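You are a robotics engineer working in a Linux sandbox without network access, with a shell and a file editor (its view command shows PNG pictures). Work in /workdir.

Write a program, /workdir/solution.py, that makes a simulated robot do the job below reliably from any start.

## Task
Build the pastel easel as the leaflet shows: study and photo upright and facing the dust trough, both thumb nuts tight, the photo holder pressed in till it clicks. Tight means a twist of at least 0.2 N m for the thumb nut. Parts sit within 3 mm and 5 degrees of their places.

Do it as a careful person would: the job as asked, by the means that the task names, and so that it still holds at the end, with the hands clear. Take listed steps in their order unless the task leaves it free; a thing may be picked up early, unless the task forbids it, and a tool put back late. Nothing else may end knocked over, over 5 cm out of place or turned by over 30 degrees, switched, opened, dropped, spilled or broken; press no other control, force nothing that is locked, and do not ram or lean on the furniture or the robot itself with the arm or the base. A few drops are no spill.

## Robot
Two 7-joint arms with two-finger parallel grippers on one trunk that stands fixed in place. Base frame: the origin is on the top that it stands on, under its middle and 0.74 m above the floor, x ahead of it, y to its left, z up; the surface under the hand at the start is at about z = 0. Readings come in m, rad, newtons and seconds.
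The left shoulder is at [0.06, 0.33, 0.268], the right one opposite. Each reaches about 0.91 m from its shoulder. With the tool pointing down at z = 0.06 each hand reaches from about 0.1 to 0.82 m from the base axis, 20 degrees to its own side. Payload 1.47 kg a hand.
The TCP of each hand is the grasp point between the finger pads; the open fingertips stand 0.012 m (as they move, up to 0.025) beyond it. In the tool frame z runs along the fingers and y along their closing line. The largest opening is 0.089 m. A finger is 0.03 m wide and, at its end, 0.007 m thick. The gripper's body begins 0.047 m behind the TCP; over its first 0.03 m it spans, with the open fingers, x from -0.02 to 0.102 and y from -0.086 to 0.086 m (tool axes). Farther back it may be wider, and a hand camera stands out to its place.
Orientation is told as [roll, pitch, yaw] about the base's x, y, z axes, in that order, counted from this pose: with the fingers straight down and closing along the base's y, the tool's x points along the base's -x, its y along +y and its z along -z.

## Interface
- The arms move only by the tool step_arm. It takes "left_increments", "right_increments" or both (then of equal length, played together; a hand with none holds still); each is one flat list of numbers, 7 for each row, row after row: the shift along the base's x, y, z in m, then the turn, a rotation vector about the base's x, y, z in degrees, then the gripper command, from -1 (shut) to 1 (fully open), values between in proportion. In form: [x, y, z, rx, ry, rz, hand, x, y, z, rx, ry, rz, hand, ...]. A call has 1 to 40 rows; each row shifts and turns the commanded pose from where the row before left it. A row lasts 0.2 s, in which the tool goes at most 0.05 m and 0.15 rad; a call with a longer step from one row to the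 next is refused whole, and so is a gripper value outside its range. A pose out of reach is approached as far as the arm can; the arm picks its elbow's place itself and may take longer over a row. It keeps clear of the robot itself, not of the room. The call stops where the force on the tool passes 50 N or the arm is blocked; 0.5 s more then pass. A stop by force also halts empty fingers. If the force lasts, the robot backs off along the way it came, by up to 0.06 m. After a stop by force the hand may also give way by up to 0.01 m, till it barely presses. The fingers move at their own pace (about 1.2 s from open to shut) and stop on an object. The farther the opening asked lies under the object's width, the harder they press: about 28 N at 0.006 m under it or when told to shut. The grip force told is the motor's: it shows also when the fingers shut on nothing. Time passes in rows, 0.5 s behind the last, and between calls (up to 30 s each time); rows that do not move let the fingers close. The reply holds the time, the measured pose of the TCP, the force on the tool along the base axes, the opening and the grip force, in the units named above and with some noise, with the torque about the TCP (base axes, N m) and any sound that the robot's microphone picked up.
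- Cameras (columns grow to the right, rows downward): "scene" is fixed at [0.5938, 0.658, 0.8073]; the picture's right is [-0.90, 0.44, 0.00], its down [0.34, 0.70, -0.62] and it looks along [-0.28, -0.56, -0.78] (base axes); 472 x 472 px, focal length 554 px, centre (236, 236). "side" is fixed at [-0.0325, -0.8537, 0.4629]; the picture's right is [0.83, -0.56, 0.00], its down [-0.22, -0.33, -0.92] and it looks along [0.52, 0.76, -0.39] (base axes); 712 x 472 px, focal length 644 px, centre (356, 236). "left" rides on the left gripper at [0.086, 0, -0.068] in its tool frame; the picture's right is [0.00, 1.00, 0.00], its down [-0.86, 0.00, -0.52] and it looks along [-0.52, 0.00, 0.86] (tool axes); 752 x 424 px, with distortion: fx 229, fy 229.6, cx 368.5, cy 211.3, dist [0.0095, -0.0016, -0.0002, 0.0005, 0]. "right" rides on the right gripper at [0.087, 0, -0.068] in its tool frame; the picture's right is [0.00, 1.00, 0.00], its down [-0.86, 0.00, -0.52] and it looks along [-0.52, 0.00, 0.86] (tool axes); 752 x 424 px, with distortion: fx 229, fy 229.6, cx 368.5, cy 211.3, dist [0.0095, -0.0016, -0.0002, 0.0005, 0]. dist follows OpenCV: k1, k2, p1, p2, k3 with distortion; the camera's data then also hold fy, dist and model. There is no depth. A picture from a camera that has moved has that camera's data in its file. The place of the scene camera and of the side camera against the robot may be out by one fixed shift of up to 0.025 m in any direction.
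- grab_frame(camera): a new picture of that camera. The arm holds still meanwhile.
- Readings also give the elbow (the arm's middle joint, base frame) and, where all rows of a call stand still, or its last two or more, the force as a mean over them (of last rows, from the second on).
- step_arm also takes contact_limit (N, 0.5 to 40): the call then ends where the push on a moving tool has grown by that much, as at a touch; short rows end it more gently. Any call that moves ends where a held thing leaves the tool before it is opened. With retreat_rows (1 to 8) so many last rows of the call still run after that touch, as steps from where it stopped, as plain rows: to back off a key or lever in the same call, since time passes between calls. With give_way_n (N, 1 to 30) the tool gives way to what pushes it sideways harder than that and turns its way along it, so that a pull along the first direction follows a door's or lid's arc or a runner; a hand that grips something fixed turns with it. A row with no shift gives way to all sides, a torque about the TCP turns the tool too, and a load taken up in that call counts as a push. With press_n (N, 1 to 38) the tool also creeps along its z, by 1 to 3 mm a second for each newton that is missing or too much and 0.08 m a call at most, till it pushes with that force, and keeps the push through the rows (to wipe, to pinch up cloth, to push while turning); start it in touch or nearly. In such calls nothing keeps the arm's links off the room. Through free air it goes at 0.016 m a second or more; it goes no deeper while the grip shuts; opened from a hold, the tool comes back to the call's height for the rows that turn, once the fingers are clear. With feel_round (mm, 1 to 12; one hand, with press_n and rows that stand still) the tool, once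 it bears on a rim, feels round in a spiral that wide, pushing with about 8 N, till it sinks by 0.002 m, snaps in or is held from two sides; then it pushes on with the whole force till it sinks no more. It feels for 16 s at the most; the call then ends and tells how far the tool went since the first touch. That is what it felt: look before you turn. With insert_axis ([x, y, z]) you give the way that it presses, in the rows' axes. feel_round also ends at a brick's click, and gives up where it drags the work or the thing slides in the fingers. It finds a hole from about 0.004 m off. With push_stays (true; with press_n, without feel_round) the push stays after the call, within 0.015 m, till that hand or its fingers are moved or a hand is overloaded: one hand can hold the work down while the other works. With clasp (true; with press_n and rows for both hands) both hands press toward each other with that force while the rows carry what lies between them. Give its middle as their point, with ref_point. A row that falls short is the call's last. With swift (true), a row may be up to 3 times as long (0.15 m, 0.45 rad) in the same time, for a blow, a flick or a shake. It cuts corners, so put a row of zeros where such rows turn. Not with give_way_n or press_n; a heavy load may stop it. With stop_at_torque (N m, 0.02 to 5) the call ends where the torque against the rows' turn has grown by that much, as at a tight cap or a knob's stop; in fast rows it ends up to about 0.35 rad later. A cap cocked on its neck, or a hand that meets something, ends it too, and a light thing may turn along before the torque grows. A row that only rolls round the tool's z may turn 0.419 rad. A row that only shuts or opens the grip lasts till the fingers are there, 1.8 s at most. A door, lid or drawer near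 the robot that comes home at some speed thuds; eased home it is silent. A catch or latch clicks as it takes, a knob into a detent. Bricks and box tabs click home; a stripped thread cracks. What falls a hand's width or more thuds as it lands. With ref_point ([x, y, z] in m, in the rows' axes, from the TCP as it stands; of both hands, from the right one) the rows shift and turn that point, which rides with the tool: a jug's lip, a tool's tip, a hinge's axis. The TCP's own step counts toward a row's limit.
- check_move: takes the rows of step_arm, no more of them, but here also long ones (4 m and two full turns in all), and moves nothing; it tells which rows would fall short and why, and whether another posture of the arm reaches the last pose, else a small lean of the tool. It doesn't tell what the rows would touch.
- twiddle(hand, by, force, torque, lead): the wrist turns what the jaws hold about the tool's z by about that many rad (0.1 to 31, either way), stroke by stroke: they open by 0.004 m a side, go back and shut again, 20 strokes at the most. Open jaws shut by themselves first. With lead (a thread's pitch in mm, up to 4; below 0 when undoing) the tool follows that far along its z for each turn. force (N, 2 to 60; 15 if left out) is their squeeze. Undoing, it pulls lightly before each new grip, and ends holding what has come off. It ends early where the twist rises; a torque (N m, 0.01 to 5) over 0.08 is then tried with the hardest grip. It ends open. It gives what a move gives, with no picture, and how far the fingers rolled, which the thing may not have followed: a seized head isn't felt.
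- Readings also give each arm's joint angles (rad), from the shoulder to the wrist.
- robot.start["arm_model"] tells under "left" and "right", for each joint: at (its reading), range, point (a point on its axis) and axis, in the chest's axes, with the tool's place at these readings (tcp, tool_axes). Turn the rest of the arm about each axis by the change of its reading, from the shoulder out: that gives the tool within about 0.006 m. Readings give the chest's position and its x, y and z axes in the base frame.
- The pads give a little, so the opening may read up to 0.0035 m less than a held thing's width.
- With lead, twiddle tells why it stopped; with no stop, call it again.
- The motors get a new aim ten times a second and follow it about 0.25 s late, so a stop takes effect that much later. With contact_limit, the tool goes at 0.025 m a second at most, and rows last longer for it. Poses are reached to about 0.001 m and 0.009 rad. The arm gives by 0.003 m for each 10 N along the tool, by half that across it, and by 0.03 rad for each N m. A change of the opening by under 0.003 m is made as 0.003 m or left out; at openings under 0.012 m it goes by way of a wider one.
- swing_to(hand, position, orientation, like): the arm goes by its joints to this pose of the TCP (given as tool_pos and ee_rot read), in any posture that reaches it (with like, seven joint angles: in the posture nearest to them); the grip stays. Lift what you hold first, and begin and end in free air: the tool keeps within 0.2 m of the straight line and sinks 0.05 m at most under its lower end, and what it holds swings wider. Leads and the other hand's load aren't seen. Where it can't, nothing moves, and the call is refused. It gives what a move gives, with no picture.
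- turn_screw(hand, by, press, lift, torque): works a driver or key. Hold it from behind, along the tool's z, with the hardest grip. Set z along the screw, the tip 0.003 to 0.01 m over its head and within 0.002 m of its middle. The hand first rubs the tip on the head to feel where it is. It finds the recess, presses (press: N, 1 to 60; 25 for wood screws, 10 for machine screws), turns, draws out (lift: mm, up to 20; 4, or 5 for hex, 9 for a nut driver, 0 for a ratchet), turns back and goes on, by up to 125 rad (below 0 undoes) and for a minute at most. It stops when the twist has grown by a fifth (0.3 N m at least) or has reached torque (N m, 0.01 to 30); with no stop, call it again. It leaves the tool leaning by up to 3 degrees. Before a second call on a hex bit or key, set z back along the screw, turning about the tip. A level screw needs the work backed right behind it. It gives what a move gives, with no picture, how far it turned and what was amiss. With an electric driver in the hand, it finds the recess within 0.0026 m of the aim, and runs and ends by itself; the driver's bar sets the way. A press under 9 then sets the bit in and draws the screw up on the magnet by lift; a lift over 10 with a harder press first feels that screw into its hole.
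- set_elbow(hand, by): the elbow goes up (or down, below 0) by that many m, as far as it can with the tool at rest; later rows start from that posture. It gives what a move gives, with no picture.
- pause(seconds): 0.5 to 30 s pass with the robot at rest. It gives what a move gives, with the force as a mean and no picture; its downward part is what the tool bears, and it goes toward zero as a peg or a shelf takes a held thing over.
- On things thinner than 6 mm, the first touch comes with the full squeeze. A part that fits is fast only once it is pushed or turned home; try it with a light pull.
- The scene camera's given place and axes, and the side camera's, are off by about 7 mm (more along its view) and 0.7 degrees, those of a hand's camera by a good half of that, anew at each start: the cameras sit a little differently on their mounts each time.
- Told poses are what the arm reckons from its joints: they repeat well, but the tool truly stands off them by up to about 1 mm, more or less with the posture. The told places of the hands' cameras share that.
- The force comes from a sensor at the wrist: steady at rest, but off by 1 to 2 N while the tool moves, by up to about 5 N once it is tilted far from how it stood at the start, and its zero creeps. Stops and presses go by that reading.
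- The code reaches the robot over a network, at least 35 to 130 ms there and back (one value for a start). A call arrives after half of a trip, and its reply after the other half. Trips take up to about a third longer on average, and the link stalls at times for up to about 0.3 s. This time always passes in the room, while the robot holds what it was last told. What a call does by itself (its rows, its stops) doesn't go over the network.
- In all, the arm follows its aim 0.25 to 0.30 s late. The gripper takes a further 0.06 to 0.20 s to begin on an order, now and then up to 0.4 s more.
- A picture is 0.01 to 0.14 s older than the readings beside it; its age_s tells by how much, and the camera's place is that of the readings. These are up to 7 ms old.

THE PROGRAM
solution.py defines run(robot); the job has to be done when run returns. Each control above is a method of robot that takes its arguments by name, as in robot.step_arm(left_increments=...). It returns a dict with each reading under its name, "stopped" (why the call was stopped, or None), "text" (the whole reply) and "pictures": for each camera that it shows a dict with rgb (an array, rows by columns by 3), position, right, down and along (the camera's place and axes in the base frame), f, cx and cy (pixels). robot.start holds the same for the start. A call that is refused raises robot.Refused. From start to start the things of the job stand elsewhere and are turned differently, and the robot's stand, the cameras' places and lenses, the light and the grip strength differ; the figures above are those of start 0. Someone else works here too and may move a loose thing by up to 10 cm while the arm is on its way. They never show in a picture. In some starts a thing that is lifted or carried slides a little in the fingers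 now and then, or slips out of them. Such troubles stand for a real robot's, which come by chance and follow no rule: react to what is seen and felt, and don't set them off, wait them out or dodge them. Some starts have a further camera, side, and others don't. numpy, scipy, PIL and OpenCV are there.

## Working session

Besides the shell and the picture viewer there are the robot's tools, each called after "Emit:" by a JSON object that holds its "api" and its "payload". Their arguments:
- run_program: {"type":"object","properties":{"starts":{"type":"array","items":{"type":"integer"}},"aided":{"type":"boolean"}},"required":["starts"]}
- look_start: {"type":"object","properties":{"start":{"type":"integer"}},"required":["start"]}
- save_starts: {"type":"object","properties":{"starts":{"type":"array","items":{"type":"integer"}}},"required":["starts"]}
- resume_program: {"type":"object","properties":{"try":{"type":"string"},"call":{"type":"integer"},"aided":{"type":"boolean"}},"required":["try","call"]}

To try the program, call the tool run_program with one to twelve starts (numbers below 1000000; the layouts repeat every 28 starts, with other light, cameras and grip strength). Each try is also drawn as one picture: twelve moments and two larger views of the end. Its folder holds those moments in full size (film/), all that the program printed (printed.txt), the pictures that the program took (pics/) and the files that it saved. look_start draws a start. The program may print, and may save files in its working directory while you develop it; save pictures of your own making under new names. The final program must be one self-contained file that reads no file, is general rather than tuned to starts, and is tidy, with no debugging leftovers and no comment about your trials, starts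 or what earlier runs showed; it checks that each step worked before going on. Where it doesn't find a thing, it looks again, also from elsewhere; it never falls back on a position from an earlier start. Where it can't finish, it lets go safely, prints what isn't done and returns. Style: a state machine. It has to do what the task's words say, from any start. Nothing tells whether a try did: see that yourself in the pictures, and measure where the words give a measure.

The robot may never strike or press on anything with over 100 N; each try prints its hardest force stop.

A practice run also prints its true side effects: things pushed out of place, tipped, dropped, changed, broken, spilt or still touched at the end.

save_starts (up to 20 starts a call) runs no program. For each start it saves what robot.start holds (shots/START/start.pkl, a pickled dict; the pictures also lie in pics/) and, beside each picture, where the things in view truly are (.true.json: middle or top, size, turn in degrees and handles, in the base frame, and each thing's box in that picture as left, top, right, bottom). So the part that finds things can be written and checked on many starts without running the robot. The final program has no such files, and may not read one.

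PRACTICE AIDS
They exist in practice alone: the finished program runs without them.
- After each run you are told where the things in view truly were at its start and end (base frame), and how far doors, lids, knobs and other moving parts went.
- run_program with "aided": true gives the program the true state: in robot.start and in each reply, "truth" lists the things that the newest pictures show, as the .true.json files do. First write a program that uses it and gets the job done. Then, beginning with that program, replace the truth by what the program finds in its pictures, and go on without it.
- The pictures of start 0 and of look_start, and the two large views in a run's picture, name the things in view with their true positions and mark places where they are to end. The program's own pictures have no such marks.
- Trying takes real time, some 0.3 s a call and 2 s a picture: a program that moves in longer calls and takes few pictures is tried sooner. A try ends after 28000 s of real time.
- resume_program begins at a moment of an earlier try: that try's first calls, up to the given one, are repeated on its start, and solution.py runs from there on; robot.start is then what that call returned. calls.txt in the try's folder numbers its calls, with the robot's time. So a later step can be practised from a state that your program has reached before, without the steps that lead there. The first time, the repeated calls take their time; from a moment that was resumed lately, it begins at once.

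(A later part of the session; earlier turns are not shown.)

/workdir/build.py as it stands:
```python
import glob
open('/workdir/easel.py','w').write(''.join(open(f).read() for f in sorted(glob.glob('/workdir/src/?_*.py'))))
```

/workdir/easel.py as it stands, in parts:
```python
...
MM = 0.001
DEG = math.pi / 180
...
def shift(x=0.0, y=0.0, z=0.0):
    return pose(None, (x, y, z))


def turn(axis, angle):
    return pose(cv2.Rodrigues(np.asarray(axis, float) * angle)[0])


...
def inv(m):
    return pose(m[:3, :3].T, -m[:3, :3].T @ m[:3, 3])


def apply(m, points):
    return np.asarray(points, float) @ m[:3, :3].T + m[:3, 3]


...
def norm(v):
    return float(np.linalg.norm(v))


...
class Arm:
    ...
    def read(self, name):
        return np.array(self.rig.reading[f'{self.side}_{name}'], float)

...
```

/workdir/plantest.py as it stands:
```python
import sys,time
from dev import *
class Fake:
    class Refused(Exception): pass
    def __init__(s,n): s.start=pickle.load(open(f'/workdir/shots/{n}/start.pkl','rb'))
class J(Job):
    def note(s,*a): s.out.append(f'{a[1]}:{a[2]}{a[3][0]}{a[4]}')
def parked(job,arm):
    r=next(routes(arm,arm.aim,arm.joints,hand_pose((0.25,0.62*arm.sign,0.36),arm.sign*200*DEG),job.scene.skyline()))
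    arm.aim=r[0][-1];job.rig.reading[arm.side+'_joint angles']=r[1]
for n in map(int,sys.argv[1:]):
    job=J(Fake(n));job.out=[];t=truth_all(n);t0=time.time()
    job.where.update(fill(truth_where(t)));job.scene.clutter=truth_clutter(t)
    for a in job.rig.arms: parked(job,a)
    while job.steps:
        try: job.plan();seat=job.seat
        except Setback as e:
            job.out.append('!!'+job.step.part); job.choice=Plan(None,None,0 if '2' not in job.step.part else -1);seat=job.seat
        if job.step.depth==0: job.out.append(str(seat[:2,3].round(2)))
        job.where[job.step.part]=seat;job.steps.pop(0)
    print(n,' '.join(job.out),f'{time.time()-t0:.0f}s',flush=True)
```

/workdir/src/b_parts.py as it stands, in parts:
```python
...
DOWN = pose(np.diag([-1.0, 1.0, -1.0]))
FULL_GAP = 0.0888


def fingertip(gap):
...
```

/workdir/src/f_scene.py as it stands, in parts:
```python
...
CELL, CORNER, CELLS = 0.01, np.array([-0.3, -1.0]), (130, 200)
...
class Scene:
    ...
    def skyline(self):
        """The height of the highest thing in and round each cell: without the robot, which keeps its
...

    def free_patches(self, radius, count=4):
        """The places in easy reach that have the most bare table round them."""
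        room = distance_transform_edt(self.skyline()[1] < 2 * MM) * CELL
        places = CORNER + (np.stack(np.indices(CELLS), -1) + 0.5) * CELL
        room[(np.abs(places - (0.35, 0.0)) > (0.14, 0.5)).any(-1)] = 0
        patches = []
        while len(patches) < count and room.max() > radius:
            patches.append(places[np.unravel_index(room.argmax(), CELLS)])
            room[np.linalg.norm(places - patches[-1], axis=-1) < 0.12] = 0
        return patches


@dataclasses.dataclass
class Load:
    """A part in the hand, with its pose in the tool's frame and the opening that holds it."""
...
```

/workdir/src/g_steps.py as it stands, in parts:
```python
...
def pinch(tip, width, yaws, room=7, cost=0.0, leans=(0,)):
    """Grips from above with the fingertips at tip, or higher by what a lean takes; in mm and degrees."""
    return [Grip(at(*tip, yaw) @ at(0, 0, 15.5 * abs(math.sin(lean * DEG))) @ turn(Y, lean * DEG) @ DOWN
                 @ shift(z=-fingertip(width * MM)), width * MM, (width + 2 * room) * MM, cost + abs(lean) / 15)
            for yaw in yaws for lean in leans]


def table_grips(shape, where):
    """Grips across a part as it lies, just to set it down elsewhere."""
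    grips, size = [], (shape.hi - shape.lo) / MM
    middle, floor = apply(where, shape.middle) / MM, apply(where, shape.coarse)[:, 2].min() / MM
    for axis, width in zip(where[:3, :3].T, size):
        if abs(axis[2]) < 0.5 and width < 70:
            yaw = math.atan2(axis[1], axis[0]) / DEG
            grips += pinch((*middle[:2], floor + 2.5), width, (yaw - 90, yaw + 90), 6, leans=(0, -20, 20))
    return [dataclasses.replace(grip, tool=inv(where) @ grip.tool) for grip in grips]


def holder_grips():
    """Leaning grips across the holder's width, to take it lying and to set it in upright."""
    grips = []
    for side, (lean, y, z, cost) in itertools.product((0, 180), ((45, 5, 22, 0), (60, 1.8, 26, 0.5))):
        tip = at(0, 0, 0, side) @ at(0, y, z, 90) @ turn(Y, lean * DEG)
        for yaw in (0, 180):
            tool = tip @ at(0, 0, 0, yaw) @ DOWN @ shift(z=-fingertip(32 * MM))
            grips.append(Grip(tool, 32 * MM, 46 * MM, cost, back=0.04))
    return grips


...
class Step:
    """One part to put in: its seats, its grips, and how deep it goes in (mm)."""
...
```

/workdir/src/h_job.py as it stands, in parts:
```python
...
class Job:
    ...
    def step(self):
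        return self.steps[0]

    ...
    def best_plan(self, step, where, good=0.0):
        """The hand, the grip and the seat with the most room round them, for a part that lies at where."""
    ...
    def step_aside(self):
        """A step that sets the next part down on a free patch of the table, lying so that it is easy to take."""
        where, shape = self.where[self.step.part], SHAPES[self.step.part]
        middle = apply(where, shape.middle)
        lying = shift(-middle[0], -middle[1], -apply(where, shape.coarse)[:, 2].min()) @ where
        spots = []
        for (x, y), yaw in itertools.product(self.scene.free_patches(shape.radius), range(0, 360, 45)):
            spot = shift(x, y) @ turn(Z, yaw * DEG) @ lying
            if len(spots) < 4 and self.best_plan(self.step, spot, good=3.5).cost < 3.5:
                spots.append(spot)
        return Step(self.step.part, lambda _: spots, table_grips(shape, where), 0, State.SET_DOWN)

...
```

View /workdir/tmp/a.png

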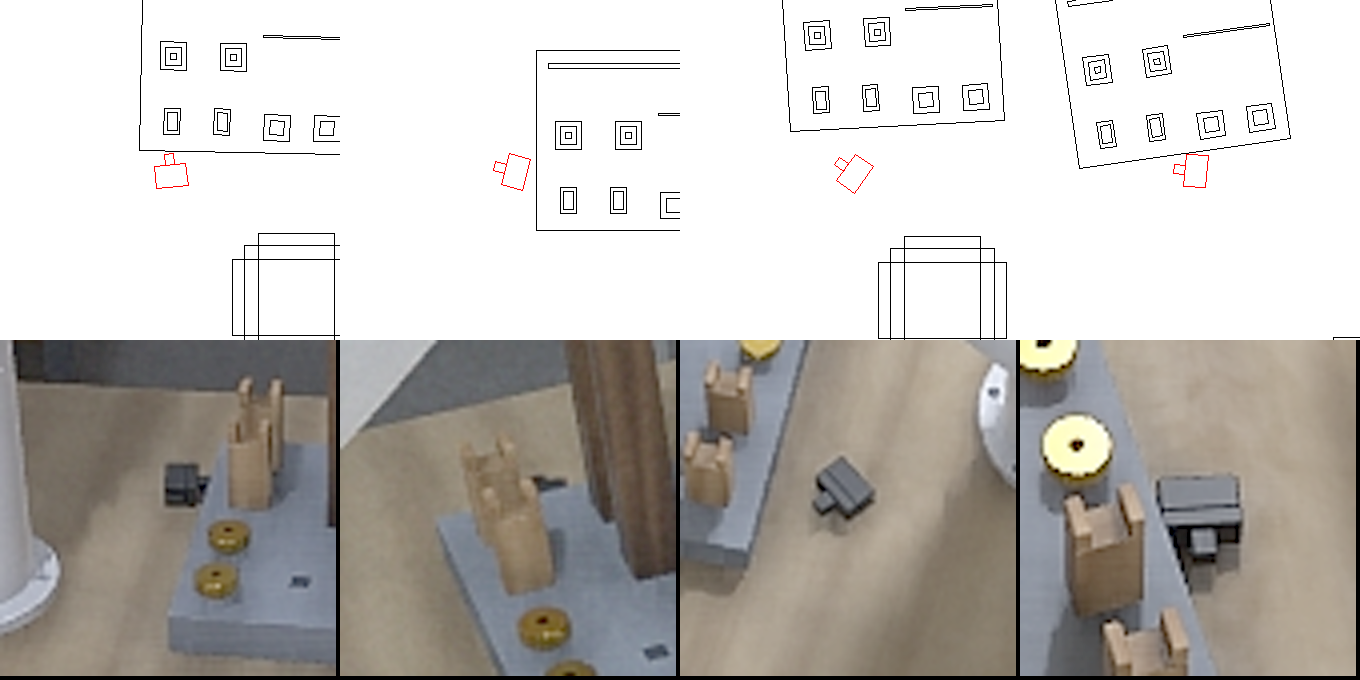

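```bash
cd /workdir && python3 - <<'E'
p='src/g_steps.py';s=open(p).read()
a=s.index("def table_grips");b=s.index("def holder_grips")
s=s[:a]+'''def table_grips(shape, where):
    """Grips across a part as it lies, just to set it down elsewhere; the more they lean, the more the
    fingertips' lower corner comes under its middle."""
    grips, size = [], (shape.hi - shape.lo) / MM
    middle, floor = apply(where, shape.middle) / MM, apply(where, shape.coarse)[:, 2].min() / MM
    for (axis, width), side, lean, off in itertools.product(zip(where[:3, :3].T, size), (-90, 90), (0, -20, 20, -40, 40), (0, -8, 8)):
        if abs(axis[2]) < 0.5 and width < 70:
            yaw = math.atan2(axis[1], axis[0]) + side * DEG
            x = off + FINGER_HALF * np.sign(lean) * (1 - abs(lean) / 45 - math.cos(lean * DEG))
            tip = middle[0] + x * math.cos(yaw), middle[1] + x * math.sin(yaw), floor + 2.5
            grips += pinch(tip, width, [yaw / DEG], 5, abs(off) / 16, [lean])
    return [dataclasses.replace(grip, tool=inv(where) @ grip.tool) for grip in grips]


'''+s[b:]
s=s.replace("15.5 * abs(math.sin","FINGER_HALF * abs(math.sin")
open(p,'w').write(s)
p='src/b_parts.py';s=open(p).read().replace("FULL_GAP = 0.0888\n","FULL_GAP = 0.0888\nFINGER_HALF = 15.5\n");open(p,'w').write(s)
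p='src/f_scene.py';s=open(p).read()
a=s.index("    def free_patches");b=s.index("@dataclasses.dataclass\nclass Load")
s=s[:a]+'''    def free_patches(self, radius, near):
        """Places in easy reach that have bare table round them, those near a point first."""
        room = distance_transform_edt(self.skyline()[1] < 2 * MM) * CELL
        places = CORNER + (np.stack(np.indices(CELLS), -1) + 0.5) * CELL
        merit = np.minimum(room - radius, 0.05) - 0.06 * np.linalg.norm(places - near[:2], axis=-1)
        merit[(room < radius) | (np.abs(places - (0.36, 0.0)) > (0.16, 0.62)).any(-1)] = -1
        while merit.max() > -1:
            patch = places[np.unravel_index(merit.argmax(), CELLS)]
            merit[np.linalg.norm(places - patch, axis=-1) < 0.15] = -1
            yield patch


'''+s[b:]
open(p,'w').write(s)
p='src/h_job.py';s=open(p).read()
a=s.index("        spots = []\n");b=s.index("        return Step(self.step.part, lambda")
s=s[:a]+'''        spots = []
        for x, y in itertools.islice(self.scene.free_patches(shape.radius, middle), 3):
            turned = (shift(x, y) @ turn(Z, yaw * DEG) @ lying for yaw in (0, 180, 90, 270, 45, 225, 135, 315))
            spots += itertools.islice((spot for spot in turned if self.best_plan(self.step, spot, 3).cost < 3), 2)
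'''+s[b:]
open(p,'w').write(s)
E
python3 build.py; python3 plantest.py 0 4 9 16 21 22 23 24 25 26 7 10 | sed 's/post.*nut 2//;s/photo.*stick//'
```

```text
0 :1.0l0 holder:0.08l0 [0.36 0.57] holder:1.85l1 :0.36r1 5s
4 :1.1l12 holder:0.14l30 [0.53 0.31] holder:1.34l1 :0.4r1 5s
9 :1.14l21 holder:0.29l30 [0.52 0.02] holder:1.2l1 :0.39r0 5s
16 :1.98l12 holder:5.64l14 [0.37 0.59] holder:1.44l3 :0.4r1 8s
21 :1.02l0 holder:0.85l1 [0.45 0.57] holder:0.91l1 :0.35r1 5s
22 :1.0l0 holder:0.12l0 [0.53 0.22] holder:1.1l1 :0.38r1 5s
23 :0.98l0 holder:0.2l0 [ 0.21 -0.19] holder:0.96r1 :0.36r1 6s
24 :1.06l6 holder:4.12l54 [0.36 0.61] holder:1.47l3 :0.45r0 6s
25 :1.03l0 holder:0.13l30 [0.37 0.62] holder:1.55l2 :0.4r0 5s
26 :1.04l9 holder:1.63l46 [0.21 0.6 ] holder:1.52l2 :0.43r0 6s
7 :1.15l9 holder:5.74l2 :0.41r0 6s
10 :1.11l6 holder:5.0l1 :0.34r1 4s
```

```bash
cd /workdir && wc -l src/*.py dev.py && cat src/a_geom.py src/b_parts.py
```

```text
  219 src/a_geom.py
   67 src/b_parts.py
  192 src/c_fit.py
  204 src/e_arm.py
  116 src/f_scene.py
  144 src/g_steps.py
  410 src/h_job.py
  106 dev.py
 1458 total
import dataclasses
import enum
import functools
import itertools
import math

import cv2
import numpy as np
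from scipy.ndimage import distance_transform_edt, maximum_filter
from scipy.spatial.transform import Rotation

MM = 0.001
DEG = math.pi / 180
X, Y, Z = np.eye(3)


# ---------------------------------------------------------------- poses (4 x 4 matrices)

def pose(rot=None, pos=(0, 0, 0)):
    m = np.eye(4)
    if rot is not None:
        m[:3, :3] = rot
    m[:3, 3] = pos
    return m


def shift(x=0.0, y=0.0, z=0.0):
    return pose(None, (x, y, z))


def turn(axis, angle):
    return pose(cv2.Rodrigues(np.asarray(axis, float) * angle)[0])


def at(x, y, z, yaw=0):
    """An upright pose from mm and degrees."""
    return shift(x * MM, y * MM, z * MM) @ turn(Z, yaw * DEG)


def twist(d):
    """The pose made of the shift d[:3] and the rotation vector d[3:]."""
    return pose(cv2.Rodrigues(np.asarray(d[3:], float))[0], d[:3])


def inv(m):
    return pose(m[:3, :3].T, -m[:3, :3].T @ m[:3, 3])


def apply(m, points):
    return np.asarray(points, float) @ m[:3, :3].T + m[:3, 3]


def rotvec(rot):
    return Rotation.from_matrix(rot[:3, :3]).as_rotvec()


def norm(v):
    return float(np.linalg.norm(v))


def unit(v):
    return v / np.maximum(np.linalg.norm(v, axis=-1, keepdims=True), 1e-12)


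def wrap(angle):
    return (angle + math.pi) % (2 * math.pi) - math.pi


def heading(m):
    """The direction of a pose's x axis on the table."""
    return math.atan2(m[1, 0], m[0, 0])


def level(m):
    """The pose set upright at the same place and heading."""
    return shift(*m[:3, 3]) @ turn(Z, heading(m))


def apart(a, b):
    """Distance and angle between two poses."""
    return norm(a[:3, 3] - b[:3, 3]), norm(rotvec(a[:3, :3] @ b[:3, :3].T))


def between(a, b, t):
    """The pose at the fraction t of the straight way from a to b."""
    rot = turn(rotvec(b[:3, :3] @ a[:3, :3].T), t)[:3, :3] @ a[:3, :3]
    return pose(rot, a[:3, 3] + t * (b[:3, 3] - a[:3, 3]))


# ---------------------------------------------------------------- shapes

def block(x, y, z):
    """A box from three extents in mm; a single number is a width about zero."""
    return np.array([(-e / 2, e / 2) if np.isscalar(e) else e for e in (x, y, z)], float).T * MM


def inside(points, boxes):
    hit = np.zeros(points.shape[:-1], bool)
    for lo, hi in boxes:
        hit |= ((points > lo) & (points < hi)).all(-1)
    return hit


def wire(box, step):
    """Points along the twelve edges of a box."""
    lines = []
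    for k in range(3):
        axes = [box[:, 0], box[:, 1], box[:, 2]]
        axes[k] = np.linspace(*box[:, k], 2 + int((box[1, k] - box[0, k]) / step))
        lines.append(np.stack(np.meshgrid(*axes), -1).reshape(-1, 3))
    return np.unique(np.concatenate(lines), axis=0)


def grid(box, step):
    """Points all through a box."""
    return np.stack(np.meshgrid(*(np.linspace(a, b, 2 + int((b - a) / step)) for a, b in box.T)), -1).reshape(-1, 3)


class Shape:
    """A rigid thing made of blocks, less holes, plus rods (axis, from, to, radius in mm) on its own axes."""

    def __init__(self, blocks=(), holes=(), rods=(), seen=True):
        self.blocks, self.holes = list(blocks), list(holes)
        self.rods = [(axis, a * MM, b * MM, r * MM) for axis, a, b, r in rods]
        self.hull = list(self.blocks)
        for axis, a, b, r in self.rods:
            box = np.array([[-r] * 3, [r] * 3])
            box[:, axis] = a, b
            self.hull.append(box)
        self.lo = np.min([b[0] for b in self.hull], 0)
        self.hi = np.max([b[1] for b in self.hull], 0)
        self.middle = (self.lo + self.hi) / 2
        self.radius = norm(self.hi - self.middle)
        self.wire = np.concatenate([wire(box, 4 * MM) for box in self.hull])
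        self.coarse = np.concatenate([wire(box, 20 * MM) for box in self.hull])
        self.bulk = np.concatenate([grid(box, 15 * MM) for box in self.hull])
        rows = []
        if seen:
            rows += [row for box in self.blocks for row in self._box_edges(box, False)]
            rows += [row for box in self.holes for row in self._box_edges(box, True)]
            rows += [row for rod in self.rods for row in self._rims(*rod)]
        self.edges = np.array(rows).reshape(-1, 5, 3)

    def _box_edges(self, box, is_hole):
        """Samples of the box's edges that are ridges of the whole solid, each as: point, tangent,
        the ways across the two faces that meet there, and the way to the darker side (or zero)."""
        size = box[1] - box[0]
        for k, (i, j) in enumerate(((1, 2), (0, 2), (0, 1))):
            count = int(np.clip(size[k] / (2.0 * MM), 1, 6 + size[k] / (9 * MM)))
            ei, ej = np.eye(3)[i], np.eye(3)[j]
            for si, sj, t in itertools.product((0, 1), (0, 1), range(count)):
                p = np.empty(3)
                p[i], p[j] = box[si, i], box[sj, j]
                p[k] = box[0, k] + size[k] * (t + 0.9) / (count + 0.8)
                corners = np.array([a * ei + b * ej for a in (-1, 1) for b in (-1, 1)])
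                probes = p + 0.05 * MM * corners
                solid = inside(probes, self.blocks) & ~inside(probes, self.holes)
                if solid.sum() == 1:
                    way = corners[solid][0]
                    dark = np.zeros(3)
                    if is_hole:
                        dark = (1 - 2 * si) * ei * (way[i] != 1 - 2 * si) + (1 - 2 * sj) * ej * (way[j] != 1 - 2 * sj)
                    yield p, np.eye(3)[k], ei * way[i] * size[i], ej * way[j] * size[j], dark

    def _rims(self, axis, a, b, r):
        e, u, v = np.roll(np.eye(3), -axis, 0)
        count = int(np.clip(r / (0.35 * MM), 8, 32))
        for (end, other), angle in itertools.product(((a, b), (b, a)), np.arange(count) * 2 * math.pi / count):
            out = u * math.cos(angle) + v * math.sin(angle)
            p = e * end + out * r
            if not self.holds(p + 0.05 * MM * (out + e * np.sign(end - other))):
                yield p, np.cross(e, out), -2 * r * out, e * (other - end), np.zeros(3)

    def holds(self, p):
        in_rod = any(a < p[axis] < b and norm(np.delete(p, axis)) < r for axis, a, b, r in self.rods)
        return in_rod or bool(inside(p, self.blocks))

    def outline(self, eye):
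        """The edge samples, and the sides of the rods as seen from eye (own frame)."""
        rows = [self.edges]
        for axis, a, b, r in self.rods:
            e = np.eye(3)[axis]
            toward = eye * (1 - e)
            c = min(r / max(norm(toward), 1e-6), 1.0)
            count = int(np.clip((b - a) / (2.0 * MM), 1, 6 + (b - a) / (9 * MM)))
            for side in (-1, 1):
                out = unit(toward) * c + side * np.cross(e, unit(toward)) * math.sqrt(1 - c * c)
                row = np.zeros((count, 5, 3))
                row[:, 0] = out * r + e * (a + (b - a) * (np.arange(count)[:, None] + 0.9) / (count + 0.8))
                row[:, 1] = e
                rows.append(row)
        return np.concatenate(rows)

    def hides(self, points, eye, grow):
        """Which points (own frame) the shape, grown by so much, hides from eye."""
        ray = eye - points
        ray = np.where(np.abs(ray) < 1e-9, 1e-9, ray)
        hidden = np.zeros(len(points), bool)
        for lo, hi in self.blocks:
            t0, t1 = (lo - grow - points) / ray, (hi + grow - points) / ray
            near, far = np.minimum(t0, t1).max(1), np.maximum(t0, t1).min(1)
            hidden |= (far > np.maximum(near, 0)) & (near < 1)
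        for axis, a, b, r in self.rods:
            p, d = np.delete(points, axis, 1), np.delete(ray, axis, 1)
            dd, pd = (d * d).sum(1), (p * d).sum(1)
            root = np.sqrt(np.maximum(pd * pd - dd * ((p * p).sum(1) - (r + grow) ** 2), 0))
            t0, t1 = (a - grow - points[:, axis]) / ray[:, axis], (b + grow - points[:, axis]) / ray[:, axis]
            near = np.maximum((-pd - root) / dd, np.minimum(t0, t1))
            far = np.minimum((-pd + root) / dd, np.maximum(t0, t1))
            hidden |= (far > np.maximum(near, 0)) & (near < 1)
        return hidden

    def distance(self, points):
        """Distance of points (own frame) from the shape's hull; below zero inside."""
        best = np.full(len(points), np.inf)
        for lo, hi in self.hull:
            d = np.maximum(lo - points, points - hi)
            best = np.minimum(best, np.linalg.norm(np.maximum(d, 0), axis=1) + np.minimum(d.max(1), 0))
        return best


# ---------------------------------------------------------------- the kit (mm; z up from each thing's foot)

def span(middle, width):
    return middle - width / 2, middle + width / 2


BASE_TOP, REST_TOP, STAND_TOP = 30, 12, 26
POST_X, FRAME_Y, FORK_X, FORK_Y, TROUGH_Y = 102, 35, 125, -55, -8
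POST_FOOT, POST_TOP, STUD_TOP, RAIL_TOP, NUT_TRAVEL = 10, 179, 206, 193, 7

BASE = Shape([block(300, 160, (0, BASE_TOP))],
             [block(span(s * POST_X, 17), span(FRAME_Y, 19), (6, BASE_TOP)) for s in (-1, 1)]
             + [block(span(s * FORK_X, 11), span(FORK_Y, 19), (6, BASE_TOP)) for s in (-1, 1)]
             + [block(172, span(TROUGH_Y, 34), (25, BASE_TOP))])
POST = Shape([block(26, 28, (20, 169)), block(16, 18, (0, 20))], [block((6, 13), 6.2, (20, 169))], [(2, 169, 196, 2.9)])
LEDGE = Shape([block(177, 22, (0, 28)), block(190, 5, (0, 28))])
STUDY = Shape([block(190, 5, (0, 120))])
RAIL = Shape([block(244, 28, (0, 14))],
             [block(span(s * POST_X, 7.4), 7.4, (0, 14)) for s in (-1, 1)] + [block(10, 10, (0, 14))])
NUT = Shape(rods=[(2, 4.4, 14, 12.85), (2, 0, 4.4, 7)])
HOLDER = Shape([block(32, 16, (11, 33)), block(9, 9, (0, 11))], [block(32, 2.8, (18, 33))])
PHOTO = Shape([block(87, 2.2, (0, 60))])
TROUGH = Shape([block(170, 32, (0, 22))])
FORK = Shape([block(16, 26, (16, 72)), block(10, 18, (0, 16))], [block(16, 14, (61, 72))])
STICK = Shape(rods=[(0, -140, 140, 6)])
STAND = Shape([block(214, 180, (0, STAND_TOP))], [block(span(60, 11), span(-17.5, 11), (10, STAND_TOP))])
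REST = Shape([block(210, span(s * 55, 18), (0, REST_TOP)) for s in (-1, 1)])

ARM_ERROR = 0.4 * MM
EDGE_ERROR = 0.8
DOWN = pose(np.diag([-1.0, 1.0, -1.0]))
FULL_GAP = 0.0888
FINGER_HALF = 15.5


def fingertip(gap):
    """How far the fingertips stand beyond the TCP at an opening."""
    return -0.0301 + math.sqrt(0.055 ** 2 - (min(gap, FULL_GAP) / 2 - 0.0088) ** 2)


def both_sides(x, y, z):
    return [block(x, y, z), block(x, (-y[1], -y[0]), z)]


@functools.lru_cache(maxsize=None)
def finger_shape(gap_mm):
    """What the hand hides from its own camera (tool frame)."""
    g, tip = gap_mm / 2, fingertip(gap_mm * MM) / MM
    return Shape(both_sides(34, (g - 0.5, g + 10), (tip - 62, tip + 1.5))
                 + both_sides(30, (g + 2, g + 20), (tip - 62, tip - 22))
                 + both_sides(44, (g - 1, g + 44), (-100, tip - 48)) + [block(50, 120, (-100, -44))], seen=False)


@functools.lru_cache(maxsize=None)
def hand_shape(gap_mm):
    """The room that the hand takes (tool frame): fingers, knuckles, body, wrist, and what is mounted on it."""
    g, tip = gap_mm / 2, fingertip(gap_mm * MM) / MM
    knuckle_y, knuckle_z = np.interp(gap_mm, (0, 31, 89), (53, 67, 87)), np.interp(gap_mm, (0, 31, 89), (-38, -42, -66))
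    return Shape(both_sides(31, (g, g + 7), (tip - 12, tip)) + both_sides(31, (g, g + 14), (tip - 30, tip - 12))
                 + both_sides(31, (g, g + 22), (-50, tip - 30))
                 + both_sides(18, (g, (g + 22 + knuckle_y) / 2), (-80, tip - 40))
                 + both_sides(18, (g, knuckle_y), (knuckle_z - 20, knuckle_z + 10))
                 + [block((-24, 30), 106, (-85, -45)), block(72, 104, (-150, -85)), block(76, 110, (-182, -150)),
                    block(84, 84, (-290, -182)), block((-58, -30), 36, (-119, -80)),
                    block((72, 107), 30, (-96, -58)), block((35, 85), 12, (-126, -84))], seen=False)
```

```bash
cd /workdir && cat src/c_fit.py
```

```text
# ---------------------------------------------------------------- seeing: fitting shapes to pictures

class View:
    """One picture, with the pose that the arm told for its camera and for its tool."""

    def __init__(self, picture, mount, tool=None, gap=0.0):
        self.rgb = np.asarray(picture['rgb'], np.float32)
        self.soft = cv2.GaussianBlur(self.rgb, (0, 0), 0.6)
        axes = np.array([picture['right'], picture['down'], picture['along']], float).T
        self.told = pose(Rotation.from_matrix(axes).as_matrix(), picture['position'])
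        self.focal = np.array([picture['f'], picture.get('fy', picture['f'])], float)
        self.centre = np.array([picture['cx'], picture['cy']], float)
        self.dist = np.array(picture.get('dist', np.zeros(5)), float)
        self.mount, self.tool, self.gap = mount, tool, gap
        self.fingers = None if tool is None else finger_shape(round(gap / MM))

    @property
    def camera(self):
        return self.told @ twist(self.mount.offset)

    def pixels(self, q):
        """Pixels of points given in the camera's frame."""
        xy = np.clip(q[..., :2] / np.maximum(q[..., 2:], 1e-3), -2.2, 2.2)
        x, y = xy[..., 0], xy[..., 1]
        k1, k2, p1, p2, k3 = self.dist
        r2 = x * x + y * y
        s = 1 + r2 * (k1 + r2 * (k2 + r2 * k3))
        bent = np.stack([x * s + 2 * p1 * x * y + p2 * (r2 + 2 * x * x),
                         y * s + p1 * (r2 + 2 * y * y) + 2 * p2 * x * y], -1)
        return bent * self.focal + self.centre

    def project(self, points):
        return self.pixels(apply(inv(self.camera), points))

    def shows(self, points, others=()):
        """Which points lie in the picture and are hidden neither by the fingers nor by the others."""
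        camera = self.camera
        q = apply(inv(camera), points)
        uv = self.pixels(q)
        height, width = self.rgb.shape[:2]
        ok = (q[:, 2] > 0.02) & (uv > 4).all(1) & (uv[:, 0] < width - 5) & (uv[:, 1] < height - 5)
        screens = [(o.shape, o.world(self), 0.5 * MM) for o in others]
        if self.fingers is not None:
            screens.append((self.fingers, self.tool, 0.0))
        for shape, where, grow in screens:
            if ok.any():
                back = inv(where)
                ok[ok] = ~shape.hides(apply(back, points[ok]), apply(back, camera[:3, 3]), grow)
        return ok

    def sample(self, uv, image=None):
        uv = np.asarray(uv, np.float32)
        flat = uv.reshape(-1, uv.shape[-2], 2)
        image = self.soft if image is None else image
        out = cv2.remap(image, flat, None, cv2.INTER_LINEAR, borderMode=cv2.BORDER_REPLICATE)
        return out.reshape(uv.shape[:-1] + image.shape[2:])


class Freedom:
    """How far something may lie off its supposed pose (mm and degrees, on the axes of the frame about),
    and how far it was found to."""

    def __init__(self, spread, about=np.eye(4)):
        self.spread = np.array(spread, float) * ([MM] * 3 + [DEG] * 3)
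        self.about = about
        self.offset, self.doubt = np.zeros(6), self.spread


class Body:
    """A shape at a supposed pose: in the base frame or, for a thing in the hand, in the tool's frame.
    Bodies that share a freedom move as one; a body with none stays where it is."""

    def __init__(self, shape, where, *freedoms, held=False):
        self.shape, self.prior, self.freedoms, self.held = shape, where, freedoms, held
        self.support, self.count = 0.0, 0

    @property
    def pose(self):
        where = self.prior
        for freedom in self.freedoms:
            where = freedom.about @ twist(freedom.offset) @ inv(freedom.about) @ where
        return where

    def world(self, view):
        return view.tool @ self.pose if self.held else self.pose


def loose(shape, where, spread, *shared):
    """A body that may shift and turn about its middle, on axes that are set upright."""
    return Body(shape, where, Freedom(spread, level(where @ shift(*shape.middle))), *shared)


def visible_edges(body, view, others):
    """The body's edge samples that the view shows well: points (own frame), normals in the picture,
    and which way the picture must darken along the normal (0 where it may go either way)."""
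    where, camera = body.world(view), view.camera
    eye = apply(inv(where), camera[:3, 3])
    rows = body.shape.outline(eye)
    rows = rows[~body.shape.hides(rows[:, 0], eye, -0.02 * MM)]
    rows = rows[view.shows(apply(where, rows[:, 0]), [o for o in others if o is not body])]
    to_camera = inv(camera) @ where
    points = rows[:, 0]
    uv = view.pixels(apply(to_camera, points))
    ways = view.pixels(apply(to_camera, points[:, None] + rows[:, 1:] * [[MM], [1], [1], [MM]])) - uv[:, None]
    normal = unit(ways[:, 0, ::-1] * [1, -1])
    across = (ways[:, 1:] * normal[:, None]).sum(-1)
    keep = np.linalg.norm(ways[:, 0], axis=1) > 0.12
    for face, other in ((2, 3), (3, 2)):
        seen = ((eye - points) * rows[:, other]).sum(1) < 0
        keep &= ~(seen & (np.abs(across[:, face - 2]) < 1.6) & (np.abs(across[:, face - 2]) > 0.4))
    return points[keep], normal[keep], np.sign(across[keep, 2])


def edge_profiles(view, uv, normal, dark, reach):
    """How strongly the colour changes across each sample, in half pixels along its normal: as it is, and
    against the brightness there."""
    steps = np.arange(-2 * reach - 2, 2 * reach + 3) * 0.5
    tangent = normal[:, ::-1] * [1, -1]
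    colours = sum(view.sample(uv[:, None] + side * tangent[:, None] + steps[:, None] * normal[:, None])
                  for side in (-0.8, 0, 0.8)) / 3
    change = colours[:, 2:] - colours[:, :-2]
    light = change.mean(-1)
    strength = np.sqrt(light ** 2 + 3 * change.var(-1))
    strength = np.where(light * dark[:, None] > 0, 0.3 * strength, strength)
    return strength, strength / (colours[:, 1:-1].mean(-1) + 15)


def find_edges(view, uv, normal, dark, reach):
    """For each sample: how far along its normal the picture's edge lies (pixels), and how clear it is."""
    strength, contrast = edge_profiles(view, uv, normal, dark, reach)
    left, mid, right = strength[:, :-2], strength[:, 1:-1], strength[:, 2:]
    steps = np.arange(-2 * reach, 2 * reach + 1) * 0.5
    clear = contrast[:, 1:-1] ** 2 / (contrast[:, 1:-1] ** 2 + 0.035 ** 2) * ((mid >= left) & (mid > right))
    best = (clear * contrast[:, 1:-1] ** 0.25 * np.exp(-0.5 * (steps / (0.7 * reach)) ** 2)).argmax(1)
    at = np.arange(len(uv)), best
    fine = 0.5 * (left[at] - right[at]) / np.minimum(left[at] - 2 * mid[at] + right[at], -1e-6)
    return steps[best] + 0.5 * np.clip(fine, -0.5, 0.5), clear[at]


def fit(bodies, views, others=(), reaches=(5, 4, 3, 2, 2, 2), calibrate=False):
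    """Moves the bodies (and, to calibrate, the cameras' mounts) till their edges lie on those of the
    pictures. Each body is left with its support: the share of its visible edges that were found."""
    free = list({id(f): f for b in bodies for f in b.freedoms}.values())
    if calibrate:
        free += list({id(v.mount): v.mount for v in views}.values())
    column = {id(f): 6 * i for i, f in enumerate(free)}
    slack = np.zeros((len(views), 3))
    spread = np.concatenate([f.spread for f in free] + [np.full(slack.size, ARM_ERROR if len(views) > 1 else 1e-6)])
    scene = list(bodies) + list(others)
    for step, reach in enumerate(reaches):
        if step % 3 == 0:
            samples = [(b, k, visible_edges(b, v, scene)) for b in bodies for k, v in enumerate(views)]
        normal_matrix = np.diag(spread ** -2.0)
        gradient = -np.concatenate([f.offset for f in free] + [slack.ravel()]) / spread ** 2
        tally = {id(b): np.zeros(2) for b in bodies}
        for body, k, (points, normal, dark) in samples:
            view = views[k]
            if len(points) < 3:
                continue
            camera = view.camera
            world = apply(body.world(view), points)
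            q = apply(inv(camera), world + (0 if body.held else slack[k]))
            miss, clear = find_edges(view, view.pixels(q), normal, dark, reach)
            tally[id(body)] += (clear * np.exp(-0.5 * (miss / 0.9) ** 2)).sum(), len(points)
            n = normal * view.focal
            by_camera = np.column_stack([n, -(n * q[:, :2]).sum(1) / q[:, 2]]) / q[:, 2:]
            by_world = by_camera @ camera[:3, :3].T
            rows = np.zeros((len(points), len(spread)))
            for freedom in body.freedoms:
                about = view.tool @ freedom.about if body.held else freedom.about
                by_own = by_world @ about[:3, :3]
                arm = apply(inv(about), world) - freedom.offset[:3]
                rows[:, column[id(freedom)]:][:, :6] = np.hstack([by_own, np.cross(arm, by_own)])
            if calibrate:
                rows[:, column[id(view.mount)]:][:, :6] = -np.hstack([by_camera, np.cross(q, by_camera)])
            if not body.held:
                rows[:, 6 * len(free) + 3 * k:][:, :3] = by_world
            weight = clear / (1 + (miss / (0.25 * reach)) ** 2) / EDGE_ERROR ** 2
            normal_matrix += rows.T @ (rows * weight[:, None])
            gradient += rows.T @ (weight * miss)
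        covariance = np.linalg.inv(normal_matrix)
        change = covariance @ gradient
        for f in free:
            f.offset = f.offset + change[column[id(f)]:][:6]
        slack += change[6 * len(free):].reshape(-1, 3)
    for body in bodies:
        found, body.count = tally[id(body)]
        body.support = found / max(body.count, 1)
    for f in free:
        f.doubt = np.sqrt(np.diag(covariance))[column[id(f)]:][:6]
```

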